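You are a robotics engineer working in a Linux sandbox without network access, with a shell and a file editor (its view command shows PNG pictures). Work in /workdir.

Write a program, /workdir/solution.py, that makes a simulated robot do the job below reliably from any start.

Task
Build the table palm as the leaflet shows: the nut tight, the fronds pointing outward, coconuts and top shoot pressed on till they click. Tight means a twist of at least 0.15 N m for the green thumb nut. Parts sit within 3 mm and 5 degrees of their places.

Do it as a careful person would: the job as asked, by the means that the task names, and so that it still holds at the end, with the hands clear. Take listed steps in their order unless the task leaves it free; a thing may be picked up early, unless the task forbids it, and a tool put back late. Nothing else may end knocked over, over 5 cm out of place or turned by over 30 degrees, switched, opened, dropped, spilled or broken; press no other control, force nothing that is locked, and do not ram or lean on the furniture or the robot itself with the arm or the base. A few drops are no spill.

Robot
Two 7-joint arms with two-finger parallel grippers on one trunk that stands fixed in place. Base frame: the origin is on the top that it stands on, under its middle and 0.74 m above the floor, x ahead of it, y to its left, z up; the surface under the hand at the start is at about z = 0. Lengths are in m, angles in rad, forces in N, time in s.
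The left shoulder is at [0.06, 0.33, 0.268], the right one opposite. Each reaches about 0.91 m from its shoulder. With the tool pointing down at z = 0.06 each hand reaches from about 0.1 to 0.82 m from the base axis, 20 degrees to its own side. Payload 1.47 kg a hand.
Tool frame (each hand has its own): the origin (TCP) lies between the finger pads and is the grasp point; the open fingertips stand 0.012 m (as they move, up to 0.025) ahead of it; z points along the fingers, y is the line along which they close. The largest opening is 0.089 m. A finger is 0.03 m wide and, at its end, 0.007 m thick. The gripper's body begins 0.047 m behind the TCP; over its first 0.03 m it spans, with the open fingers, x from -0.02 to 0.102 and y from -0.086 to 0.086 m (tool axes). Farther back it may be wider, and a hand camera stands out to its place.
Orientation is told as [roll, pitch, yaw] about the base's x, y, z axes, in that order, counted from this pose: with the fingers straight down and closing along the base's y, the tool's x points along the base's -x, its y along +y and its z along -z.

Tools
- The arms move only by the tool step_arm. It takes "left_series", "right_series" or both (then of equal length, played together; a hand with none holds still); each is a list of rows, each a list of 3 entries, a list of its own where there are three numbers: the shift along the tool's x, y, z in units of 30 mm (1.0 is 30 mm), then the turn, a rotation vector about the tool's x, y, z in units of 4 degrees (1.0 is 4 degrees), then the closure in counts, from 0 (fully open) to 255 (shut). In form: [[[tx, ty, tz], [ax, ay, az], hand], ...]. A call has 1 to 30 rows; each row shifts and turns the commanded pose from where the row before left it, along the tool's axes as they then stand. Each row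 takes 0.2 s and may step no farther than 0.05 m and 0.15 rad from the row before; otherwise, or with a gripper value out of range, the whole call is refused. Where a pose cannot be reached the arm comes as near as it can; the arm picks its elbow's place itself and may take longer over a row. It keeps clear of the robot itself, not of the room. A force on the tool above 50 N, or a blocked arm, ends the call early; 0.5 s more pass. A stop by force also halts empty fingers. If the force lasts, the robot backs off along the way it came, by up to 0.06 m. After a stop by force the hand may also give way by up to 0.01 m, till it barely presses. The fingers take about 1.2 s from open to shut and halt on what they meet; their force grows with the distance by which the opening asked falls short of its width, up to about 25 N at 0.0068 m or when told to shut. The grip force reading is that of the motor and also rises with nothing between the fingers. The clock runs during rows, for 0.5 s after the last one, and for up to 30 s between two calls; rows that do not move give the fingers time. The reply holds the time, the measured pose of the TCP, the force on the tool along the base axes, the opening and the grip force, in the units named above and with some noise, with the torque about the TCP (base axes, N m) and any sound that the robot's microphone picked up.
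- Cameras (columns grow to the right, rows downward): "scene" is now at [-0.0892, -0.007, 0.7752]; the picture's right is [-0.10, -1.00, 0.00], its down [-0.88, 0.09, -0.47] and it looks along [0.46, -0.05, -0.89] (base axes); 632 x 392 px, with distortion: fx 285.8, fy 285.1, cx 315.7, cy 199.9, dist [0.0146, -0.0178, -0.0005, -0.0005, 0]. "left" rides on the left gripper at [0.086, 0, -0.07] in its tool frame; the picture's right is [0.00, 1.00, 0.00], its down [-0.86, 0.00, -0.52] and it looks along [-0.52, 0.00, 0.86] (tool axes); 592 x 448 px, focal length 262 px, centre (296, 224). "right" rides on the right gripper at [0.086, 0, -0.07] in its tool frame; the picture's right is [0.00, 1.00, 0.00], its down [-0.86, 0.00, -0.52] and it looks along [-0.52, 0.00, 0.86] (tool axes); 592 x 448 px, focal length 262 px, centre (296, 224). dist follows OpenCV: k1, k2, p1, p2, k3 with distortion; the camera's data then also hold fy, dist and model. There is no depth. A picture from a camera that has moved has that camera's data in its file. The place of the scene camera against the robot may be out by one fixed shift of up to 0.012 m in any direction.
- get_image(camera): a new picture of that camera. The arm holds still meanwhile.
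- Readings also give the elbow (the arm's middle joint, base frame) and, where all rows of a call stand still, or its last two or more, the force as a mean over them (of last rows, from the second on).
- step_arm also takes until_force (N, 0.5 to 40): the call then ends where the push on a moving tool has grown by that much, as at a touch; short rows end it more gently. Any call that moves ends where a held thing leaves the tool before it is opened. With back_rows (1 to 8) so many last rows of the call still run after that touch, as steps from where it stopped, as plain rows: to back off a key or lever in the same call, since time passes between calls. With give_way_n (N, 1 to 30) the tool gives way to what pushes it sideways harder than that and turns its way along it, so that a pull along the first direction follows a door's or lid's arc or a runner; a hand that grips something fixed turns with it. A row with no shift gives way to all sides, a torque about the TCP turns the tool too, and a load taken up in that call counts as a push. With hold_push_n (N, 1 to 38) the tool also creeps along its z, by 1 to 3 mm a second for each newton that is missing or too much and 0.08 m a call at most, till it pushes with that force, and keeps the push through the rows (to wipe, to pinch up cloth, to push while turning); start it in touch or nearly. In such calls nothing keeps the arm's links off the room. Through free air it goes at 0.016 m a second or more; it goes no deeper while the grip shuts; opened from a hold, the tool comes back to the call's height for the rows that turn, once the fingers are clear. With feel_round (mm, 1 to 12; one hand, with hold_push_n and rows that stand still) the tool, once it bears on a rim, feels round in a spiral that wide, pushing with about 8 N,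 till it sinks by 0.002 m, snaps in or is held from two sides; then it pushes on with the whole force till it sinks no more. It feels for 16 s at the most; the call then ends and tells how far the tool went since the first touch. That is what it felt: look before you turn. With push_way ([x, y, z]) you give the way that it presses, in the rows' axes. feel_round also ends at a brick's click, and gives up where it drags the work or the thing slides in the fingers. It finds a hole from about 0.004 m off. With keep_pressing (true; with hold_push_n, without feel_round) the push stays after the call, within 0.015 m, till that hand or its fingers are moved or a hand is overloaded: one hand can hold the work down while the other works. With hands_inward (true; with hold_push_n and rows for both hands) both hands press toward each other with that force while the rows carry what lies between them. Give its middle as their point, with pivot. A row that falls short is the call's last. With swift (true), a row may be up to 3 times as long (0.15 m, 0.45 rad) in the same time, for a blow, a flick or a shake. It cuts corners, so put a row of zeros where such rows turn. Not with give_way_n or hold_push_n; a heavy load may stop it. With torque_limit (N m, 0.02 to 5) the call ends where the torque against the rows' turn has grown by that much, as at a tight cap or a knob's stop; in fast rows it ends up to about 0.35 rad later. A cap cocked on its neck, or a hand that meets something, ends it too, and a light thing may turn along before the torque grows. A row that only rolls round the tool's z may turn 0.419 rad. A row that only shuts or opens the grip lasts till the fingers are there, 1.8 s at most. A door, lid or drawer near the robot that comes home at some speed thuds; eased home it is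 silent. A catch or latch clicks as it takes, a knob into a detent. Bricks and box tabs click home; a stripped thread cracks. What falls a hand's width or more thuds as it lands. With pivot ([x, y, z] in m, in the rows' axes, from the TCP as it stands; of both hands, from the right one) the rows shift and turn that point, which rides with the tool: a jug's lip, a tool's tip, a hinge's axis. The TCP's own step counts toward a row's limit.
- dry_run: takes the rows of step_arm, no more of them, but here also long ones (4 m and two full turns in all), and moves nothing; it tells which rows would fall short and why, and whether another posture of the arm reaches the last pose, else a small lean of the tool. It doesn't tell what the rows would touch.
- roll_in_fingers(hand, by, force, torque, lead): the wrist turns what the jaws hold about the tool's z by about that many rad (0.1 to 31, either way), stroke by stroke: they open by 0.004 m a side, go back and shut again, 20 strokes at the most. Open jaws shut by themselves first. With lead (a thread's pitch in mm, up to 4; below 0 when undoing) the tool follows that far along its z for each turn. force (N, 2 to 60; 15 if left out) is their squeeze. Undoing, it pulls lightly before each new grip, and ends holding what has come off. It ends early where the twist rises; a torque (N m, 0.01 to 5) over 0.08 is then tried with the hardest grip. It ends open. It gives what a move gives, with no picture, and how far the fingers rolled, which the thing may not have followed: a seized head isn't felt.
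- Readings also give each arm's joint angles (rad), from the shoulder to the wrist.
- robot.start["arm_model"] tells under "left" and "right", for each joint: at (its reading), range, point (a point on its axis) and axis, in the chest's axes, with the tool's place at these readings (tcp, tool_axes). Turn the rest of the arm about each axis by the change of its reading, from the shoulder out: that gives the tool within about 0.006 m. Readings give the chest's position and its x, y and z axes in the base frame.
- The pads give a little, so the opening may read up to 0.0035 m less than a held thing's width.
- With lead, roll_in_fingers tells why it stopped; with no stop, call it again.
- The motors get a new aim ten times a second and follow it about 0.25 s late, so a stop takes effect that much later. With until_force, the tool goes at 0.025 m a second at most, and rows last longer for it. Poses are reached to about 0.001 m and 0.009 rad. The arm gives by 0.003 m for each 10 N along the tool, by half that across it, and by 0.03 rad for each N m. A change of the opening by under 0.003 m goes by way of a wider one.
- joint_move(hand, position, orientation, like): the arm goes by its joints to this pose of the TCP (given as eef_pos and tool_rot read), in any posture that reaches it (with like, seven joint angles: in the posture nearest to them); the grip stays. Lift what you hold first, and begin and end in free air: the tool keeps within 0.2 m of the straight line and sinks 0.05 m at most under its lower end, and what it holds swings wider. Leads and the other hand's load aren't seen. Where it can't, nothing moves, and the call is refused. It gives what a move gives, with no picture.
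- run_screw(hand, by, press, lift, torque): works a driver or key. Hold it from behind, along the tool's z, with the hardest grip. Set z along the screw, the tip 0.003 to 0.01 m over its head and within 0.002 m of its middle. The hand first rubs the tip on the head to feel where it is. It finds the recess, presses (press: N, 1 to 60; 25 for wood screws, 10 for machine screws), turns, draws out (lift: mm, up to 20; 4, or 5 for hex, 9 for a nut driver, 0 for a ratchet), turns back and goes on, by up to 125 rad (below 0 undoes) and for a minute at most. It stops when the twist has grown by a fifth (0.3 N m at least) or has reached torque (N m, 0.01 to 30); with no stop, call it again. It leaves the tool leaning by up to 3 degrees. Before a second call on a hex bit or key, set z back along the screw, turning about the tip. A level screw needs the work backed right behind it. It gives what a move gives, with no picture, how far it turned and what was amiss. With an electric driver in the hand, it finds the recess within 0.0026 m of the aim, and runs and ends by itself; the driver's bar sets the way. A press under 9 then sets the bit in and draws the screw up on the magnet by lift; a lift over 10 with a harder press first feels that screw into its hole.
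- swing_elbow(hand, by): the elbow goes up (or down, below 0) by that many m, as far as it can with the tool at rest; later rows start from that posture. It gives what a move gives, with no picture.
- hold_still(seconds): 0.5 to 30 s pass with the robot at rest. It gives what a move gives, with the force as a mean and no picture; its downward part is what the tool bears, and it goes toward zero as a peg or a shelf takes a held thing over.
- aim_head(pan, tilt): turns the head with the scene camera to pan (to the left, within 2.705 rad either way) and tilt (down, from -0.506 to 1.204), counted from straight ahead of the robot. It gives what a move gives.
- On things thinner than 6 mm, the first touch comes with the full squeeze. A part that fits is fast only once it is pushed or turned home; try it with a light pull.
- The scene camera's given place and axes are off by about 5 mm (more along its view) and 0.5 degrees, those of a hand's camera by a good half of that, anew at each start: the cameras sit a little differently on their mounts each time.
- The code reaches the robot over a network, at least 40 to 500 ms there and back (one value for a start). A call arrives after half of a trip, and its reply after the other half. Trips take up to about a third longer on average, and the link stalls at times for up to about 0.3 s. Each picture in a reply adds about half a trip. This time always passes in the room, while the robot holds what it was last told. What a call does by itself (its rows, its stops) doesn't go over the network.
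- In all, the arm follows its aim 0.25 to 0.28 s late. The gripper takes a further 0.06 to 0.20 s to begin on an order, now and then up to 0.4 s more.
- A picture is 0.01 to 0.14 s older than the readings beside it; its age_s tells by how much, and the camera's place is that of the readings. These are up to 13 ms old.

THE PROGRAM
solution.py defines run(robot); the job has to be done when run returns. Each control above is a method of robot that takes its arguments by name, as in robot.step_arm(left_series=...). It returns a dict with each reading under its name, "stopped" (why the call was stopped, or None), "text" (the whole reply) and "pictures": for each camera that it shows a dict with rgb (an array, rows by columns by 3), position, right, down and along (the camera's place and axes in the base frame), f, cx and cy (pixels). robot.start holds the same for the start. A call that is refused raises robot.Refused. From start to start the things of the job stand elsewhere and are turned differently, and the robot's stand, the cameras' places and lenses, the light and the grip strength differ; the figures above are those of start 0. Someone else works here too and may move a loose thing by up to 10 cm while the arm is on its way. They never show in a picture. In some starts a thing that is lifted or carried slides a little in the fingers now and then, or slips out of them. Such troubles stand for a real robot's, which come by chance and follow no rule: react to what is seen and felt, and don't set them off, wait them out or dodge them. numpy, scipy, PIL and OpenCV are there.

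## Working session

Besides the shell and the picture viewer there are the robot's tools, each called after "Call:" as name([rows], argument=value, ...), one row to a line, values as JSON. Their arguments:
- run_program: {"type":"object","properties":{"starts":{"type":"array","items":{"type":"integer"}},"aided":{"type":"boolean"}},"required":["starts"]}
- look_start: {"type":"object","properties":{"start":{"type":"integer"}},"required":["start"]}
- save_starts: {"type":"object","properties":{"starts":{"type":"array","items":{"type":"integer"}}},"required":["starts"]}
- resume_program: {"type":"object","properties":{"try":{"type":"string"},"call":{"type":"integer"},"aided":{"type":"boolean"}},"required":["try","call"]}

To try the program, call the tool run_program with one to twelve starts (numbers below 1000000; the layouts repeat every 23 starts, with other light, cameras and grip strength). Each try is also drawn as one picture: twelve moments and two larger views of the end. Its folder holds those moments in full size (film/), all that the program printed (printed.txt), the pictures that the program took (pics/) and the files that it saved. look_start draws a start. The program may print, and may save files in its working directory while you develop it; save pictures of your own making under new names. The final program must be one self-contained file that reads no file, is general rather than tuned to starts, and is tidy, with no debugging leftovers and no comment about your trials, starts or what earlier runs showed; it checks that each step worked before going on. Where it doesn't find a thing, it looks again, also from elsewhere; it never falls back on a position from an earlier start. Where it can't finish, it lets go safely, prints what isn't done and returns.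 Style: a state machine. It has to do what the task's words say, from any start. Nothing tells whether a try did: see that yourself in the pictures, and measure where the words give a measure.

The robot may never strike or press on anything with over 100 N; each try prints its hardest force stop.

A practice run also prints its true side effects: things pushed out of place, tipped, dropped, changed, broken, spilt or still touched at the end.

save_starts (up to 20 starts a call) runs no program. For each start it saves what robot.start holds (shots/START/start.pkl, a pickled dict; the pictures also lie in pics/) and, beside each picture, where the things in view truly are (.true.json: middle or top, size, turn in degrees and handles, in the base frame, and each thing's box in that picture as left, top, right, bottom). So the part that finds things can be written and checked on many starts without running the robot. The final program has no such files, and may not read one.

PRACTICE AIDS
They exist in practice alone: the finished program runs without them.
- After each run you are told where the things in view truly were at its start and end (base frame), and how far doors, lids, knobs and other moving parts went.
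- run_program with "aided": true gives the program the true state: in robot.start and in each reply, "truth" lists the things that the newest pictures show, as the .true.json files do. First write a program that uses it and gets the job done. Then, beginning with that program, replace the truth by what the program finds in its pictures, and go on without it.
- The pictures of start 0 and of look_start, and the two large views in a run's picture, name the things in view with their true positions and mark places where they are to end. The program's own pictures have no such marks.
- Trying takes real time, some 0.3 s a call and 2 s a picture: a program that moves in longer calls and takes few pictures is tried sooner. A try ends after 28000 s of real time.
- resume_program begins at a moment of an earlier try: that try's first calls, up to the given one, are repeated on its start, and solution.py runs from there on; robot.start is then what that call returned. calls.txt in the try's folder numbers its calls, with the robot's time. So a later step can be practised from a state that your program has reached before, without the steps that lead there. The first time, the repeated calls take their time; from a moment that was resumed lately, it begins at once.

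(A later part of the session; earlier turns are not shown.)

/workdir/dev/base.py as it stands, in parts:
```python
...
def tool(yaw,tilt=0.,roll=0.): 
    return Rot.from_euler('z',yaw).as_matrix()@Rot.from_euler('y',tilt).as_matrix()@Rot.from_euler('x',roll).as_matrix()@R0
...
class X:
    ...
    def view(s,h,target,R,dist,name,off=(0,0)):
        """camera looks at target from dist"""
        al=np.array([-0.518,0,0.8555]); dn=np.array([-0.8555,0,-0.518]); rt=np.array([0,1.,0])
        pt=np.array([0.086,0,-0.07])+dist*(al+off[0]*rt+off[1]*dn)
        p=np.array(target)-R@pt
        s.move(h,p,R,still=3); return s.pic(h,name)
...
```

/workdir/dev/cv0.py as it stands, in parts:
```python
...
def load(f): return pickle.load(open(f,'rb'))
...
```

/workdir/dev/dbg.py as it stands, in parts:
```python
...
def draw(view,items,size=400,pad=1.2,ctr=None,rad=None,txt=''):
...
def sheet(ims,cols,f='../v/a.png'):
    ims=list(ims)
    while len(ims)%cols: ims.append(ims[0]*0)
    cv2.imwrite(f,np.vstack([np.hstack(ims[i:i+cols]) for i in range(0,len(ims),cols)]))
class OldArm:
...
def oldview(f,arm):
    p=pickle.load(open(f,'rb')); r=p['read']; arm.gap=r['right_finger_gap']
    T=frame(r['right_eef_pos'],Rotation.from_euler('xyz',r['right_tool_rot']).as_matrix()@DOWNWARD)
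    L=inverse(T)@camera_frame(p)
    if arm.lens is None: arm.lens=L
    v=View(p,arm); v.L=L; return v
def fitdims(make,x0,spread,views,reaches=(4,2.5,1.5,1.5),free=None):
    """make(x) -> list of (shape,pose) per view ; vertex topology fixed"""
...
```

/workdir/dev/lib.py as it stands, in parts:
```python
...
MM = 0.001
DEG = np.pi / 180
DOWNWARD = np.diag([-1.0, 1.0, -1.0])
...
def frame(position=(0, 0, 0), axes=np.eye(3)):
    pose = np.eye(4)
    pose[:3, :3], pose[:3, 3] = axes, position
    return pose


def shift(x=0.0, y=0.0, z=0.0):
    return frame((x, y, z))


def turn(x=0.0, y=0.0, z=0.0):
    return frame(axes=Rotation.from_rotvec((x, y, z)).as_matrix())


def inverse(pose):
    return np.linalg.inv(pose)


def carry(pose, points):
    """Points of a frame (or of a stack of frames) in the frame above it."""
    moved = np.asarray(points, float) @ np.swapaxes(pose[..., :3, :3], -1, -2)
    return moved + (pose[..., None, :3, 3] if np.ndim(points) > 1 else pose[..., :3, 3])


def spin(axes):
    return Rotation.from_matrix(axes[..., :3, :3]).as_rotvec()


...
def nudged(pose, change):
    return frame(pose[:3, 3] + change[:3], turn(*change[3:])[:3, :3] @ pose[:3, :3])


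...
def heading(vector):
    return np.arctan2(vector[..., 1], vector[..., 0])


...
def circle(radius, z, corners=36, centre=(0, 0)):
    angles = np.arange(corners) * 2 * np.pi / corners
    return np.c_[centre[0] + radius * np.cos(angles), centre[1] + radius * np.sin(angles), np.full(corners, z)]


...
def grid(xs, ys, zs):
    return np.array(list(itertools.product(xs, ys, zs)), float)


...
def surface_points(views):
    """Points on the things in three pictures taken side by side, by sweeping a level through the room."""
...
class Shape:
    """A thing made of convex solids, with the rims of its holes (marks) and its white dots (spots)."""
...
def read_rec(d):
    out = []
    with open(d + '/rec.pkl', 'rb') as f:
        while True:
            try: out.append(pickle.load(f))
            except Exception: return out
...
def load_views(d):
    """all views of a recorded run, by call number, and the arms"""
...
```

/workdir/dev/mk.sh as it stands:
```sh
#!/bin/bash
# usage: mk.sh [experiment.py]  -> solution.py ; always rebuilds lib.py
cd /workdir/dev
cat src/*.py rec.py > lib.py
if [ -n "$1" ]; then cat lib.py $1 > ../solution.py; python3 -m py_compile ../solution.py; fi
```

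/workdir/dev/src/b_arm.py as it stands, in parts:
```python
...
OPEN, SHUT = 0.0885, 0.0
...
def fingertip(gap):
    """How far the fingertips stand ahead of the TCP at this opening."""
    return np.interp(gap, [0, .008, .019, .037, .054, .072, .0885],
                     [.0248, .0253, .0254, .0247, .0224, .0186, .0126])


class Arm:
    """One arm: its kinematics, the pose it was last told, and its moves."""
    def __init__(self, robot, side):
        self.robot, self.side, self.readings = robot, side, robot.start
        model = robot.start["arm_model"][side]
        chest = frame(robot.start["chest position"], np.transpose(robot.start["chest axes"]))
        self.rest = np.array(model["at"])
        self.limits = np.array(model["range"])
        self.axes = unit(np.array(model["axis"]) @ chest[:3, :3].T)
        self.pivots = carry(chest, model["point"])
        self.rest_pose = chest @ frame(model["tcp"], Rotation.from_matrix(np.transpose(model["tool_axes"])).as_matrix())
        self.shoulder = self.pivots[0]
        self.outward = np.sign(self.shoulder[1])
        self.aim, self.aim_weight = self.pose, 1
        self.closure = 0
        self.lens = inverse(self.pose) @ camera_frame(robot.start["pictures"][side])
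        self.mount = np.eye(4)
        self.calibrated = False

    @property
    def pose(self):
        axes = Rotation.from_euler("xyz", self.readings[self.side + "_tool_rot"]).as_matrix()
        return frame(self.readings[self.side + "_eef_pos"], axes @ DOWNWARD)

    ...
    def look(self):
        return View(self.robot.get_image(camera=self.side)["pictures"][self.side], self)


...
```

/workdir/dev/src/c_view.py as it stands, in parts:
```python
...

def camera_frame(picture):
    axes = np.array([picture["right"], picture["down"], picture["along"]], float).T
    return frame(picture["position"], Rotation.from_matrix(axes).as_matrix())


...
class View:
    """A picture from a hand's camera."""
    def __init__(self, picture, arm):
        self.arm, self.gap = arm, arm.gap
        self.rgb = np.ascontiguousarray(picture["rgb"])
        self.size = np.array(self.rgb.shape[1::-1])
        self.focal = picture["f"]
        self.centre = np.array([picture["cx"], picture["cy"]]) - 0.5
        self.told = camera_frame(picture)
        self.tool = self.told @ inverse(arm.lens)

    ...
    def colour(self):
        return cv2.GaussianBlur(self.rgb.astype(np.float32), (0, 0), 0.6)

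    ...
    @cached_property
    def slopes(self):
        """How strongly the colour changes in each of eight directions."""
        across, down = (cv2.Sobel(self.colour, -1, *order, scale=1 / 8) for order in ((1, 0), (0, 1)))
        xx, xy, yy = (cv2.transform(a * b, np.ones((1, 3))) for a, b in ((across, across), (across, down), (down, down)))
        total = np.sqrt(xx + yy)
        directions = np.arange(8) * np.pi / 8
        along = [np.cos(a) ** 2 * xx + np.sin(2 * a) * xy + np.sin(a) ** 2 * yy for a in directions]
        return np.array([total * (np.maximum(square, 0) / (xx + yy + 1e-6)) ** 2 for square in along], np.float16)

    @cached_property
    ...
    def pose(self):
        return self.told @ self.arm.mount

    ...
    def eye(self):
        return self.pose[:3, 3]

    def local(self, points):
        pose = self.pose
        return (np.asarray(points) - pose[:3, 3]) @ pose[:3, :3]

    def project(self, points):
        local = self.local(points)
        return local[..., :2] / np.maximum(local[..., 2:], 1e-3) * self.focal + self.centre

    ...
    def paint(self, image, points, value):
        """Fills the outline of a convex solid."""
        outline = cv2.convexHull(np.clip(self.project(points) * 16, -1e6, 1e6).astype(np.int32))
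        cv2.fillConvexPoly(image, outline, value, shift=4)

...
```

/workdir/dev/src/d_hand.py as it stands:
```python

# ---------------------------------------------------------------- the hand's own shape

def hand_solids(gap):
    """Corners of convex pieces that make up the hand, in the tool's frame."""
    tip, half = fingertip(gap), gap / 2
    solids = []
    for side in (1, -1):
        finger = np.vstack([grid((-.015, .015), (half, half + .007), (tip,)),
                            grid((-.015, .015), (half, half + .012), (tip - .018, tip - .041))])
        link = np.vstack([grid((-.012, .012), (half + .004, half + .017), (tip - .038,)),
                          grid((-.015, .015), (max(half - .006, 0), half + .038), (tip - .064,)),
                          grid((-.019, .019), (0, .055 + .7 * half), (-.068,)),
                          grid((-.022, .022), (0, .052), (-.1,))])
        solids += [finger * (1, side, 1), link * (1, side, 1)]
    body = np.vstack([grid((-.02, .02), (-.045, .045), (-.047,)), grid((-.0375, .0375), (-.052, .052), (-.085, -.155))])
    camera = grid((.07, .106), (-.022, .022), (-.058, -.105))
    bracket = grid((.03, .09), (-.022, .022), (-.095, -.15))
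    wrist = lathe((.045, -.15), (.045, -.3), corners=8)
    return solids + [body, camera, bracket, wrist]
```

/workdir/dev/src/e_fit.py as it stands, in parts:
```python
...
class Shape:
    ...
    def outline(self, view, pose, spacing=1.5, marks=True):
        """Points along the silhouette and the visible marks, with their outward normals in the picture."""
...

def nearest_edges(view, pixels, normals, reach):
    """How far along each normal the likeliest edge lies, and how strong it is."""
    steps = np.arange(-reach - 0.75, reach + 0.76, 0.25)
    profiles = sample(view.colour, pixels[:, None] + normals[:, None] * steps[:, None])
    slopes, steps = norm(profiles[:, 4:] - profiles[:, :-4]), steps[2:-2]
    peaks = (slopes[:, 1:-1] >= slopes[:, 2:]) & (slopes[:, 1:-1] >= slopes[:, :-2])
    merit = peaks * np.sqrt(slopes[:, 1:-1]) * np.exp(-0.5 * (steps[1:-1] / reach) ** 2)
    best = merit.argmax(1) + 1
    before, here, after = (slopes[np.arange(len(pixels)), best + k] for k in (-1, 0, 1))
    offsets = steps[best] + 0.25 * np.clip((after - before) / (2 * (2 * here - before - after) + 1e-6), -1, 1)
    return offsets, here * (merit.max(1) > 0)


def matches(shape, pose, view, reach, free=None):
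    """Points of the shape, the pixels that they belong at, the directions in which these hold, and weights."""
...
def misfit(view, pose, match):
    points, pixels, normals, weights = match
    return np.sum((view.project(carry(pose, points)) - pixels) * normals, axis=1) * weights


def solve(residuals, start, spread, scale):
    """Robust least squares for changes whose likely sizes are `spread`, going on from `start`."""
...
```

Call:
run_program(starts=[0])

```text
start 0: the program ran to its end; ended at 72 s after 45 calls; force stops 0; side effects: none; picture: runs/010_start0/film.png
truly, at the start (base frame, m): large trunk ring middle [0.396, -0.153, 0.008], turned -84.0 degrees; large trunk ring middle [0.305, -0.171, 0.008], turned -85.0 degrees; medium trunk ring middle [0.375, -0.461, 0.008], turned 152.0 degrees; medium trunk ring middle [0.432, -0.02, 0.008], turned -125.0 degrees; small trunk ring middle [0.217, 0.089, 0.008], turned -163.0 degrees; small trunk ring middle [0.332, -0.263, 0.008], turned -101.0 degrees; coconut collar middle [0.621, -0.314, 0.015], turned 69.0 degrees; palm crown middle [0.195, -0.416, 0.013], turned 34.0 degrees; palm frond middle [0.112, 0.132, 0.022], turned -1.0 degrees; palm frond middle [0.213, 0.299, 0.016], turned -142.0 degrees; palm frond middle [0.136, -0.002, 0.016], turned 93.0 degrees; palm frond middle [0.309, 0.207, 0.029], turned 85.0 degrees; palm frond middle [0.359, 0.203, 0.029], turned 85.0 degrees; palm frond middle [0.473, 0.296, 0.016], turned 8.0 degrees; small coconut middle [0.39, 0.084, 0.014], turned 152.0 degrees; small coconut middle [0.226, -0.232, 0.014], turned 74.0 degrees
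truly, at the end (base frame, m): large trunk ring middle [0.396, -0.153, 0.008], turned -84.0 degrees; large trunk ring middle [0.305, -0.171, 0.008], turned -85.0 degrees; medium trunk ring middle [0.375, -0.461, 0.008], turned 152.0 degrees; medium trunk ring middle [0.432, -0.02, 0.008], turned -125.0 degrees; small trunk ring middle [0.217, 0.089, 0.008], turned -163.0 degrees; small trunk ring middle [0.332, -0.263, 0.008], turned -101.0 degrees; coconut collar middle [0.621, -0.314, 0.015], turned 69.0 degrees; palm crown middle [0.195, -0.416, 0.013], turned 34.0 degrees; palm frond middle [0.112, 0.132, 0.022], turned -1.0 degrees; palm frond middle [0.213, 0.299, 0.016], turned -142.0 degrees; palm frond middle [0.136, -0.002, 0.016], turned 93.0 degrees; palm frond middle [0.309, 0.207, 0.029], turned 85.0 degrees; palm frond middle [0.359, 0.203, 0.029], turned 85.0 degrees; palm frond middle [0.473, 0.296, 0.016], turned 8.0 degrees; small coconut middle [0.39, 0.084, 0.014], turned 152.0 degrees; small coconut middle [0.226, -0.232, 0.014], turned 74.0 degrees
```

```bash
cd /workdir && cat runs/010_start0/o.txt
```

```text
arrive [0. 0. 0.] [ 0.5 -0.2 -0.3 -2.4  4.4 -4.4]
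zero [0. 0. 0.] [ 0.5 -0.2 -0.3 -2.4  4.4 -2.4]
zero [0. 0. 0.] [ 0.5 -0.2 -0.3 -2.4  4.4 -2.4]
zero [0. 0. 0.] [ 0.5 -0.2 -0.3 -2.4  4.4 -2.4]
x [0.3 0.  0. ] [ 0.2 -0.2 -0.3 -2.4  4.4 -2.4]
x [0.6 0.  0. ] [-0.1 -0.2 -0.3 -2.4  4.4 -2.4]
x [0.9 0.  0. ] [ 0.5 -0.2 -0.5 -2.4  4.4 -2.4]
x [1.2 0.  0. ] [ 0.2 -0.2 -0.5 -2.4  4.4 -2.4]
x [1.5 0.  0. ] [-0.1 -0.2 -0.5 -2.4  4.4 -2.4]
x [1.8 0.  0. ] [ 0.7  0.6 -0.5 -2.4  4.4 -2.4]
x [2.1 0.  0. ] [ 0.4  0.6 -0.5 -2.4  4.4 -2.4]
x [2.4 0.  0. ] [ 0.1  0.6 -0.5 -2.4  4.4 -2.4]
x [2.7 0.  0. ] [ 0.2  0.7  0.  -2.4  4.4 -2.4]
x [3. 0. 0.] [-0.1  0.7 -0.1 -2.4  4.4 -2.4]
x [3.3 0.  0. ] [ 0.5  0.6 -0.1 -2.4  4.4 -2.4]
x [3.6 0.  0. ] [ 0.2  0.6 -0.1 -2.4  4.4 -2.4]
z [ 3.6  0.  -0.5] [ 0.2  0.6  0.4 -2.4  4.4 -2.4]
z [ 3.6  0.  -1. ] [ 0.5  0.7 -0.1 -2.4  4.4 -2.4]
z [ 3.6  0.  -1.5] [ 0.5  0.7  0.5 -2.4  4.4 -2.4]
z [ 3.6  0.  -2. ] [ 0.5  0.7  1.  -2.4  4.4 -2.4]
z [ 3.6  0.  -2.5] [ 0.3  0.5  0.2 -2.4  4.4 -2.4]
z [ 3.6  0.  -3. ] [-0.9  0.8 -0.2 -2.4  4.4 -2.4]
z [ 3.6  0.  -3.5] [ 0.4  0.7  0.2 -2.4  4.4 -2.4]
z [ 3.6  0.  -4. ] [ 0.3  0.7  0.6 -2.4  4.4 -2.4]
y5 [ 3.6  5.  -4. ] [-0.1  0.9  0.2 -2.4  4.4 -2.4]
y5 [ 3.6  0.  -4. ] [-0.1  0.3  0.1 -2.4  4.4 -2.4]
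y5 [ 3.6  5.  -4. ] [ 0.3  1.1 -0.2 -2.4  4.4 -2.4]
y5 [ 3.6  0.  -4. ] [ 0.6  1.  -0.3 -2.4  4.4 -2.4]
y5 [ 3.6  5.  -4. ] [ 0.7  0.8 -0.8 -2.4  4.4 -2.4]
y5 [ 3.6  0.  -4. ] [ 0.8  0.4 -0.5 -2.4  4.4 -2.4]
y40 [ 3.6 40.  -4. ] [-0.1  0.5  1.  -1.7 -3.2 -1.4]
y40 [ 3.6  0.  -4. ] [-0.9  1.1  1.7 -1.7 -3.2 -1.4]
y40 [ 3.6 40.  -4. ] [-1.5  1.3 -0.4 -1.7 -3.2 -1.4]
y40 [ 3.6  0.  -4. ] [-1.4  0.8  0.8 -1.7 -3.2 -3.4]
y40slow [ 3.6 40.  -4. ] [-0.7  0.4  0.2 -1.7 -3.2 -1.4]
y40slow [ 3.6  0.  -4. ] [ 1.5  1.4  0.2 -1.7 -3.2 -1.4]
y40slow [ 3.6 40.  -4. ] [ 0.5  1.   0.3 -1.7 -3.2 -1.4]
y40slow [ 3.6  0.  -4. ] [ 0.5  0.7 -0.2 -1.7 -3.2 -1.4]
uf [ 3.6  0.  -9. ] [ 0.2 -0.4 -0.6 -2.6 -1.4 -1.4]
uf [  3.6   0.  -14. ] [ 0.7 -0.1 -0.6 -1.7 -3.2 -1.4]
uf [  3.6   0.  -19. ] [-0.   1.2 -1.3 -1.7 -3.2 -1.4]
uf [  3.6   0.  -24. ] [ 0.9  0.3 -0.2 -1.7 -3.2 -1.4]
hold [  3.6   0.  -24. ] [ 0.9  0.4 -0.1 -1.7 -3.2 -1.4]
hold [  3.6   0.  -24. ] [ 0.9  0.4 -0.1 -1.7 -3.2 -1.4]
hold [  3.6   0.  -24. ] [ 0.9  0.4 -0.1 -1.7 -3.2 -1.4]
```

```bash
cd /workdir/dev && python3 - <<'E'
s=open('src/b_arm.py').read()
s=s.replace("""        self.aim, self.aim_weight = self.pose, 1
        self.closure = 0
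        self.lens = inverse(self.pose) @ camera_frame(robot.start["pictures"][side])
        self.mount = np.eye(4)
        self.calibrated = False
""","""        self.bias = np.zeros(3)
        self.mount = np.eye(4)
        self.closure = 0
        self.aim, self.aim_weight = self.pose, 1
""")
s=s.replace("""return frame(self.readings[self.side + "_eef_pos"], axes @ DOWNWARD)""","""return frame(self.bias + self.readings[self.side + "_eef_pos"], axes @ DOWNWARD)""")
s=s.replace("""        return View(self.robot.get_image(camera=self.side)["pictures"][self.side], self)
""","""        view = View(self.robot.get_image(camera=self.side)["pictures"][self.side], self)
        correction = 0.6 * np.clip(view.tool[:3, 3] - self.pose[:3, 3], -1.5 * MM, 1.5 * MM)
        self.bias, self.aim = self.bias + correction, shift(*correction) @ self.aim
        return view
""")
open('src/b_arm.py','w').write(s)
s=open('src/c_view.py').read()
s=s.replace("inverse(arm.lens)","inverse(LENS)").replace("def camera_frame","LENS = shift(0.086, 0, -0.07) @ turn(y=-31.14 * DEG) @ turn(z=90 * DEG)\n\n\ndef camera_frame")
open('src/c_view.py','w').write(s)
E
./mk.sh; cat > t11.py <<'E'
from dbg import *
print(LENS)
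c=np.load('corr0r2.npy'); arm=OldArm(frame(c[:3],turn(*c[3:])[:3,:3]))
V=[oldview(f'../runs/005_start0/gap{g}.pkl',arm) for g in (0,50,100,150,200,230)]
print([v.gap for v in V])
def rbox(xh,z0,z1,r,y0,y1,x0=0):
    a=np.linspace(0,np.pi/2,4); q=[]
    for sx in (1,-1):
        for sz,z in ((1,z1),(-1,z0)):
            q+=[(x0+sx*(xh-r+r*np.cos(t)),y,z+sz*(r*np.sin(t)-r)) for t in a for y in (y0,y1)]
    return np.array(q)
def fingers(gap,tip,d):
    so=[]
    for s in (1,-1):
        h=gap/2+d[0]
        pad=rbox(d[1],tip-.039,tip-d[2],d[3],h,h+.002,d[9]); plate=grid((d[9]-d[4],d[9]+d[4]),(h+d[5],h+d[6]),(tip-.04,tip)); back=grid((d[9]-d[10],d[9]+d[10]),(h+.004,h+d[7]),(tip-.045,tip-d[8]))
        so+=[q*(1,s,1)+(0,d[11],0) for q in (pad,plate,back)]
    return Shape('f',so)
def make(x): return [(fingers(v.gap,x[12+i],x),v.tool) for i,v in enumerate(V)]
def free(v):
    m=np.zeros((448,592),np.uint8); r=v.project(carry(v.tool,[.015,0,fingertip(v.gap)-.032]))[1]; m[:int(r)]=1
    for s in (1,-1): v.paint(m,carry(v.tool,grid((-.016,-.012),(s*(v.gap/2-.002),s*(v.gap/2+.001)),(fingertip(v.gap),fingertip(v.gap)-.03))),1)
    return m
x0=np.r_[0,.014,.001,.002,.015,.002,.007,.0115,.018,0,.008,0,[fingertip(v.gap) for v in V]]
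x,m,r=fitdims(make,x0,np.r_[[.001]*18],V,reaches=(3,2,1.5,1.5),free=free); print((x*1000).round(2),m)
sheet([draw(v,[it],620,1.1) for v,it in list(zip(V,make(x)))[:5:2]],3)
E
python3 t11.py
```

```text
[[ 0.     -0.8559 -0.5171  0.086 ]
 [ 1.      0.      0.      0.    ]
 [ 0.     -0.5171  0.8559 -0.07  ]
 [ 0.      0.      0.      1.    ]]
[0.0885, 0.0722, 0.0541, 0.037, 0.019, 0.0082]
[-0.08 14.53 -1.3   2.48 15.9   1.61  6.89  6.95 21.79 -0.12 15.85  0.    9.52 15.73 19.6  21.79 22.56 22.47] 0.2090331129454153
```

View /workdir/v/a.png

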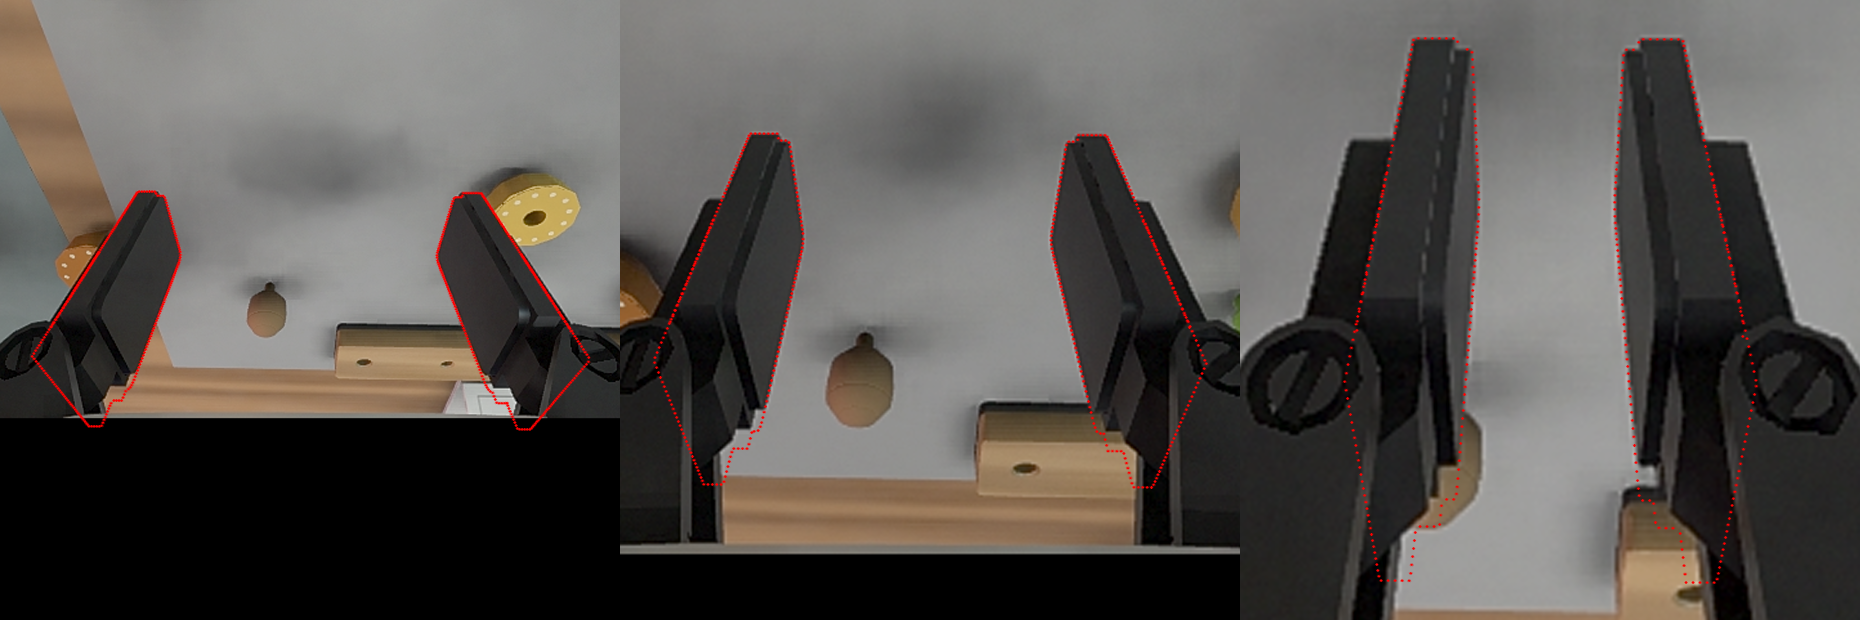

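```bash
cd /workdir/dev && python3 - <<'E'
s=open('src/b_arm.py').read()
s=s.replace("[.0248, .0253, .0254, .0247, .0224, .0186, .0126]","[.0238, .0243, .0244, .0236, .0214, .0175, .0113]")
open('src/b_arm.py','w').write(s)
s=open('src/d_hand.py').read()
a=s.index("        finger = np.vstack"); b=s.index("        link = ")
s=s[:a]+"""        finger = np.vstack([grid((-.016, .016), (half + .0016, half + .007), (tip - .0013, tip - .038)),
                            grid((-.0145, .0145), (half,), (tip, tip - .036)),
                            grid((-.008, .008), (half + .012,), (tip - .015, tip - .04))])
"""+s[b:]
s+='''
def finger_shape(gap):
    """The two pads and the plates that bear them, as the hand's camera sees them."""
    tip, half = fingertip(gap), gap / 2
    rounding = circle(2.5 * MM, 0, 12)[:, :2]
    pad = [(x + dx, y, tip + z + dz) for x, y, z in grid((-.012, .012), (half, half + .002), (-.0025, -.032))
           for dx, dz in rounding]
    plate = grid((-.0159, .0159), (half + .0016, half + .0069), (tip - .0013, tip - .036))
    return Shape("fingers", [np.array(solid) * (1, side, 1) for solid in (pad, plate) for side in (1, -1)])


def calibrate(arm, views):
    """Finds how the camera really sits on the hand, from pictures of the open fingers."""
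    fingers, tip = finger_shape(np.mean([view.gap for view in views])), fingertip(OPEN)
    placed, best = np.eye(4), -1.0
    for depth in np.arange(-20, 21, 2.5) * MM:
        trial = shift(*(LENS[:3, 2] * depth))
        evidence = []
        for view in views:
            points, normals, _ = fingers.outline(view, view.tool @ trial)
            pixels = view.project(carry(view.tool @ trial, points))
            dark = np.clip((110 - view.colour.max(2)) / 40, 0, 1)
            ends = points[:, 2] > tip - np.where(points[:, 0] > 0, 0.012, 0.03)
            evidence.append(edge_evidence(view, dark, pixels[ends], normals[ends], 36))
        evidence = np.mean(evidence, 0)
        if evidence.max() > best:
            best, offset = evidence.max(), np.unravel_index(evidence.argmax(), evidence.shape)[::-1]
            distance = views[0].local(carry(views[0].tool @ trial, (0, 0, tip - 0.008)))[2]
            placed = shift(*(LENS[:3, :2] @ (np.array(offset) - 36) * distance / views[0].focal)) @ trial
    start, change = placed @ shift(z=tip), np.zeros(6)
    for reach in (4, 3, 2, 1.5):
        found = []
        for view in views:
            match = matches(fingers, view.tool @ nudged(start, change) @ shift(z=-tip), view, reach,
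                            np.ones_like(view.rgb[..., 0]))
            match[3] *= match[0][:, 2] > tip - np.where(match[0][:, 0] > 0, 0.012, 0.03)
            found.append(match)

        def residuals(values):
            trial = nudged(start, values) @ shift(z=-tip)
            return np.concatenate([misfit(view, view.tool @ trial, match) for view, match in zip(views, found)])

        change = solve(residuals, change, np.array([.005] * 3 + [.002, .002, .002]), reach / 5)
    arm.mount = inverse(LENS) @ inverse(nudged(start, change) @ shift(z=-tip)) @ LENS
    return best

'''
open('src/d_hand.py','w').write(s)
s=open('src/e_fit.py').read()
s=s.replace("def nearest_edges(",'''def edge_evidence(view, likeness, pixels, normals, reach):
    """For each shift of an outline by up to `reach` pixels: how well it lies on edges with the right colour inside."""
    width, height = view.size
    steps = np.arange(-reach, reach + 1)

    def shifted(points):
        columns, rows = np.rint(points).astype(int).T[..., None] + steps
        return np.clip(rows, 0, height - 1)[:, :, None] * width + np.clip(columns, 0, width - 1)[:, None, :]

    direction = np.rint(heading(normals) / (np.pi / 8)).astype(int) % 8
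    edges = view.edges.ravel()[shifted(pixels) + direction[:, None, None] * width * height]
    return (edges * likeness.ravel()[shifted(pixels - 1.6 * normals)]).sum(0) / 255 / max(len(pixels), 1)


def nearest_edges(''')
open('src/e_fit.py','w').write(s)
s=open('src/c_view.py').read()
s=s.replace('''    def slopes(self):
        """How strongly the colour changes in each of eight directions."""''','''    def edges(self):
        """How clear an edge (0 to 255) lies at each pixel, across each of eight directions."""''')
s=s.replace('''        return np.array([total * (np.maximum(square, 0) / (xx + yy + 1e-6)) ** 2 for square in along], np.float16)
''','''        slopes = [np.maximum(total * (np.maximum(square, 0) / (xx + yy + 1e-6)) ** 2 - 1, 0) for square in along]
        return np.array([255 * slope / (slope + 4) for slope in slopes], np.uint8)
''')
open('src/c_view.py','w').write(s)
E
./mk.sh; cat > t12.py <<'E'
from dbg import *
ims=[]
c=np.load('corr0r2.npy'); print(c*1000)
for i in range(0,23):
    class R: start=pickle.load(open(f'../shots/{i}/start.pkl','rb'))
    for h in ('left','right'):
        a=Arm(R,h); v=View(R.start['pictures'][h],a); t=time.time(); b=calibrate(a,[v])
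        if i<12: print(i,h[0],round(b,2),(np.r_[a.mount[:3,3],spin(a.mount)]*1000).round(1),end=' | ' if h=='left' else '\n')
        if i in(0,2,3,4,5,6): ims.append(draw(v,[(finger_shape(v.gap),v.tool)],460,ctr=v.project(carry(v.tool,(0,0,0))),rad=175)[110:350])
print(time.time()-t); sheet(ims,4)
E
python3 t12.py
```

```text
[-0.8132  0.6628  3.936   3.1305 -4.0624 -3.52  ]
0 l 0.77 [-0.1 -2.   2.2  0.1  0.8  1.8] | 0 r 0.83 [-1.2  0.1  4.4  0.2 -0.8 -1.8]
1 l 0.85 [1.8 2.8 2.4 0.1 0.9 2.6] | 1 r 0.74 [ 2.5  0.6  3.3  0.  -0.5 -1.1]
2 l 0.88 [ 3.  -0.6 -7.5  0.   0.3  0.7] | 2 r 0.88 [ 1.7  2.6 -0.   0.1  0.  -0.4]
3 l 0.86 [-3.   0.9 -2.4  0.  -0.2 -0.7] | 3 r 0.59 [ 1.8 -2.5  3.3 -0.  -1.  -2.4]
4 l 0.78 [-0.   0.3  3.6 -0.  -0.7 -2. ] | 4 r 0.91 [ 1.3  1.  -0.7  0.1  0.1  0.3]
5 l 0.82 [ 0.3  1.1  4.1 -0.  -0.2 -1.4] | 5 r 0.76 [-2.6 -0.3  2.1  0.1 -0.7 -1.8]
6 l 0.85 [-1.3 -3.5 -0.6 -0.   0.2  0.3] | 6 r 0.84 [ 0.  -3.   2.6  0.2  0.5  1.9]
7 l 0.81 [ 1.3 -0.9  1.7  0.   0.2  0.1] | 7 r 0.77 [-1.1  0.1  3.5  0.1 -0.4 -1.3]
8 l 0.83 [-0.5  0.3  2.6  0.2  0.4  0.8] | 8 r 0.77 [-0.8 -0.5  4.6 -0.1  0.5  0.3]
9 l 0.84 [-2.5  1.8  4.6  0.2 -0.2 -0.4] | 9 r 0.78 [-1.1 -1.4  6.4  0.2 -0.1  0.5]
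10 l 0.78 [ 3.5 -1.7  3.4 -0.2  0.2  0.5] | 10 r 0.77 [-1.  -0.   6.3  0.2 -0.2 -0.5]
11 l 0.74 [ 0.2 -1.2  3.5  0.1  0.3  0.6] | 11 r 0.89 [-0.7 -1.2 -3.1  0.   0.1 -0. ]
0.26476383209228516
```

View /workdir/v/a.png

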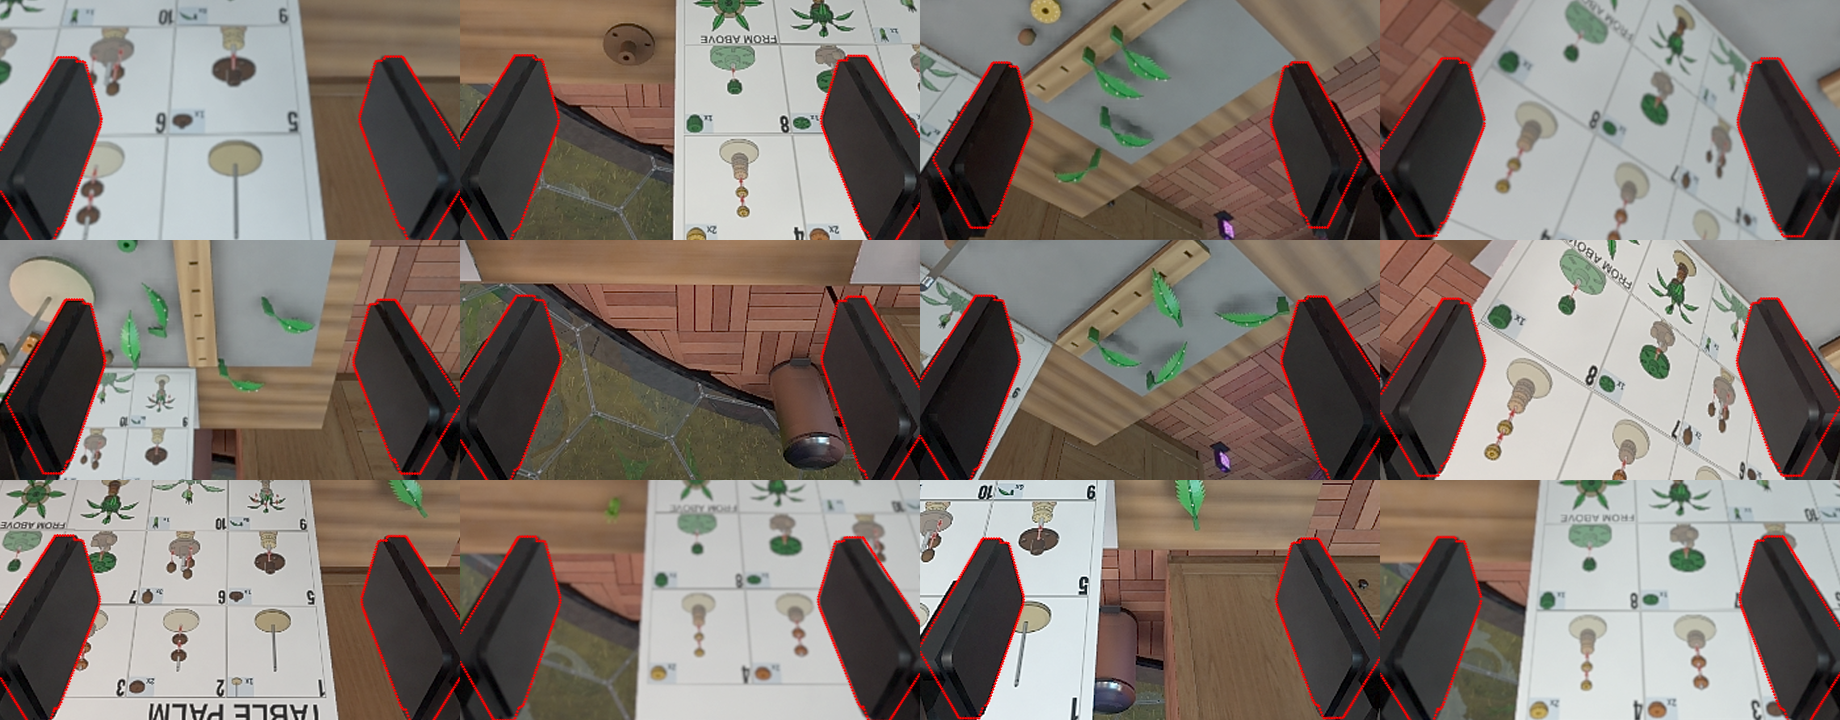

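```bash
cd /workdir/dev && cat > t13.py <<'E'
from dbg import *
for s in (46,48,49,50,54,56,60,68):
    arms,V=load_views('../runs/009_start%d'%s); st=read_rec('../runs/009_start%d'%s)[0][2]
    for h,a in arms.items():
        a.readings=st; b=calibrate(a,[View(st['pictures'][h],a)])
        L=[v for v in V.values() if v.arm is a]; lv=[]
        for i in range(0,len(L),3):
            P=surface_points(L[i:i+3]); z=P[:,2]; hh,e=np.histogram(z,np.arange(-.02,.02,.0005)); lv.append(round(e[ndimage.gaussian_filter1d(hh*1.,3).argmax()]*1000+.25))
        print(s,h[0],round(b,2),(np.r_[a.mount[:3,3],spin(a.mount)]*1000).round(1),lv)
E
python3 t13.py
```

```text
46 l 0.74 [ 1.7  0.8  0.8  0.1 -0.  -0.4] [0, 1, 1, 2, 3, -5]
46 r 0.74 [ 2.4  2.1 -3.8  0.1  0.3  1.2] [-2, 1, 1, 2, 0, 1]
48 l 0.81 [ 2.8  0.1  5.7  0.3 -0.2 -0.4] [0, 0, -2, 0, 1, 0]
48 r 0.75 [ 1.5 -5.   4.1  0.1 -0.3 -0.8] [-1, 0, -3, 2, 2, 2]
49 l 0.78 [ 2.2 -3.7  7.9  0.2 -0.9 -3. ] [1, 1, 1, 0, 3, 2]
49 r 0.8 [ 1.7  1.   0.3  0.  -0.1 -0.5] [3, 1, 0, 0, 1, 1]
50 l 0.82 [ 0.3 -0.3  9.4  0.   1.3  3.3] [0, -1, -4, 0, -1, -6]
50 r 0.78 [ 0.3  1.9  6.1 -0.1  0.3  0.8] [-2, -1, -1, 1, 1, 0]
54 l 0.86 [0.3 1.3 1.8 0.  0.1 0.2] [0, 0, 1, 3, 1, 2]
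54 r 0.69 [ 0.2 -0.8  2.3  0.   0.1  0. ] [1, 0, 1, 0, 1, 0]
56 l 0.89 [ 1.3 -0.9  0.2  0.2  0.3  0.4] [1, 1, -1, 1, 1, 3]
56 r 0.91 [-2.4  2.   2.7  0.1  0.1  1.2] [4, -1, -1, -7, 0, 2]
60 l 0.79 [-0.6 -0.4  1.5  0.1 -0.3 -1.5] [2, 1, -1, -1, -3, 1]
60 r 0.85 [ 1.1 -2.4  2.3  0.1 -0.3 -0.5] [0, 0, 0, 1, 2, 2]
68 l 0.72 [-0.7 -2.1  3.8  0.1 -0.6 -1.3] [1, 1, 2, 2, 1, 1]
68 r 0.74 [-1.9  0.3  3.6  0.2 -0.6 -1.3] [-1, 0, 0, -5, 0, 2]
```

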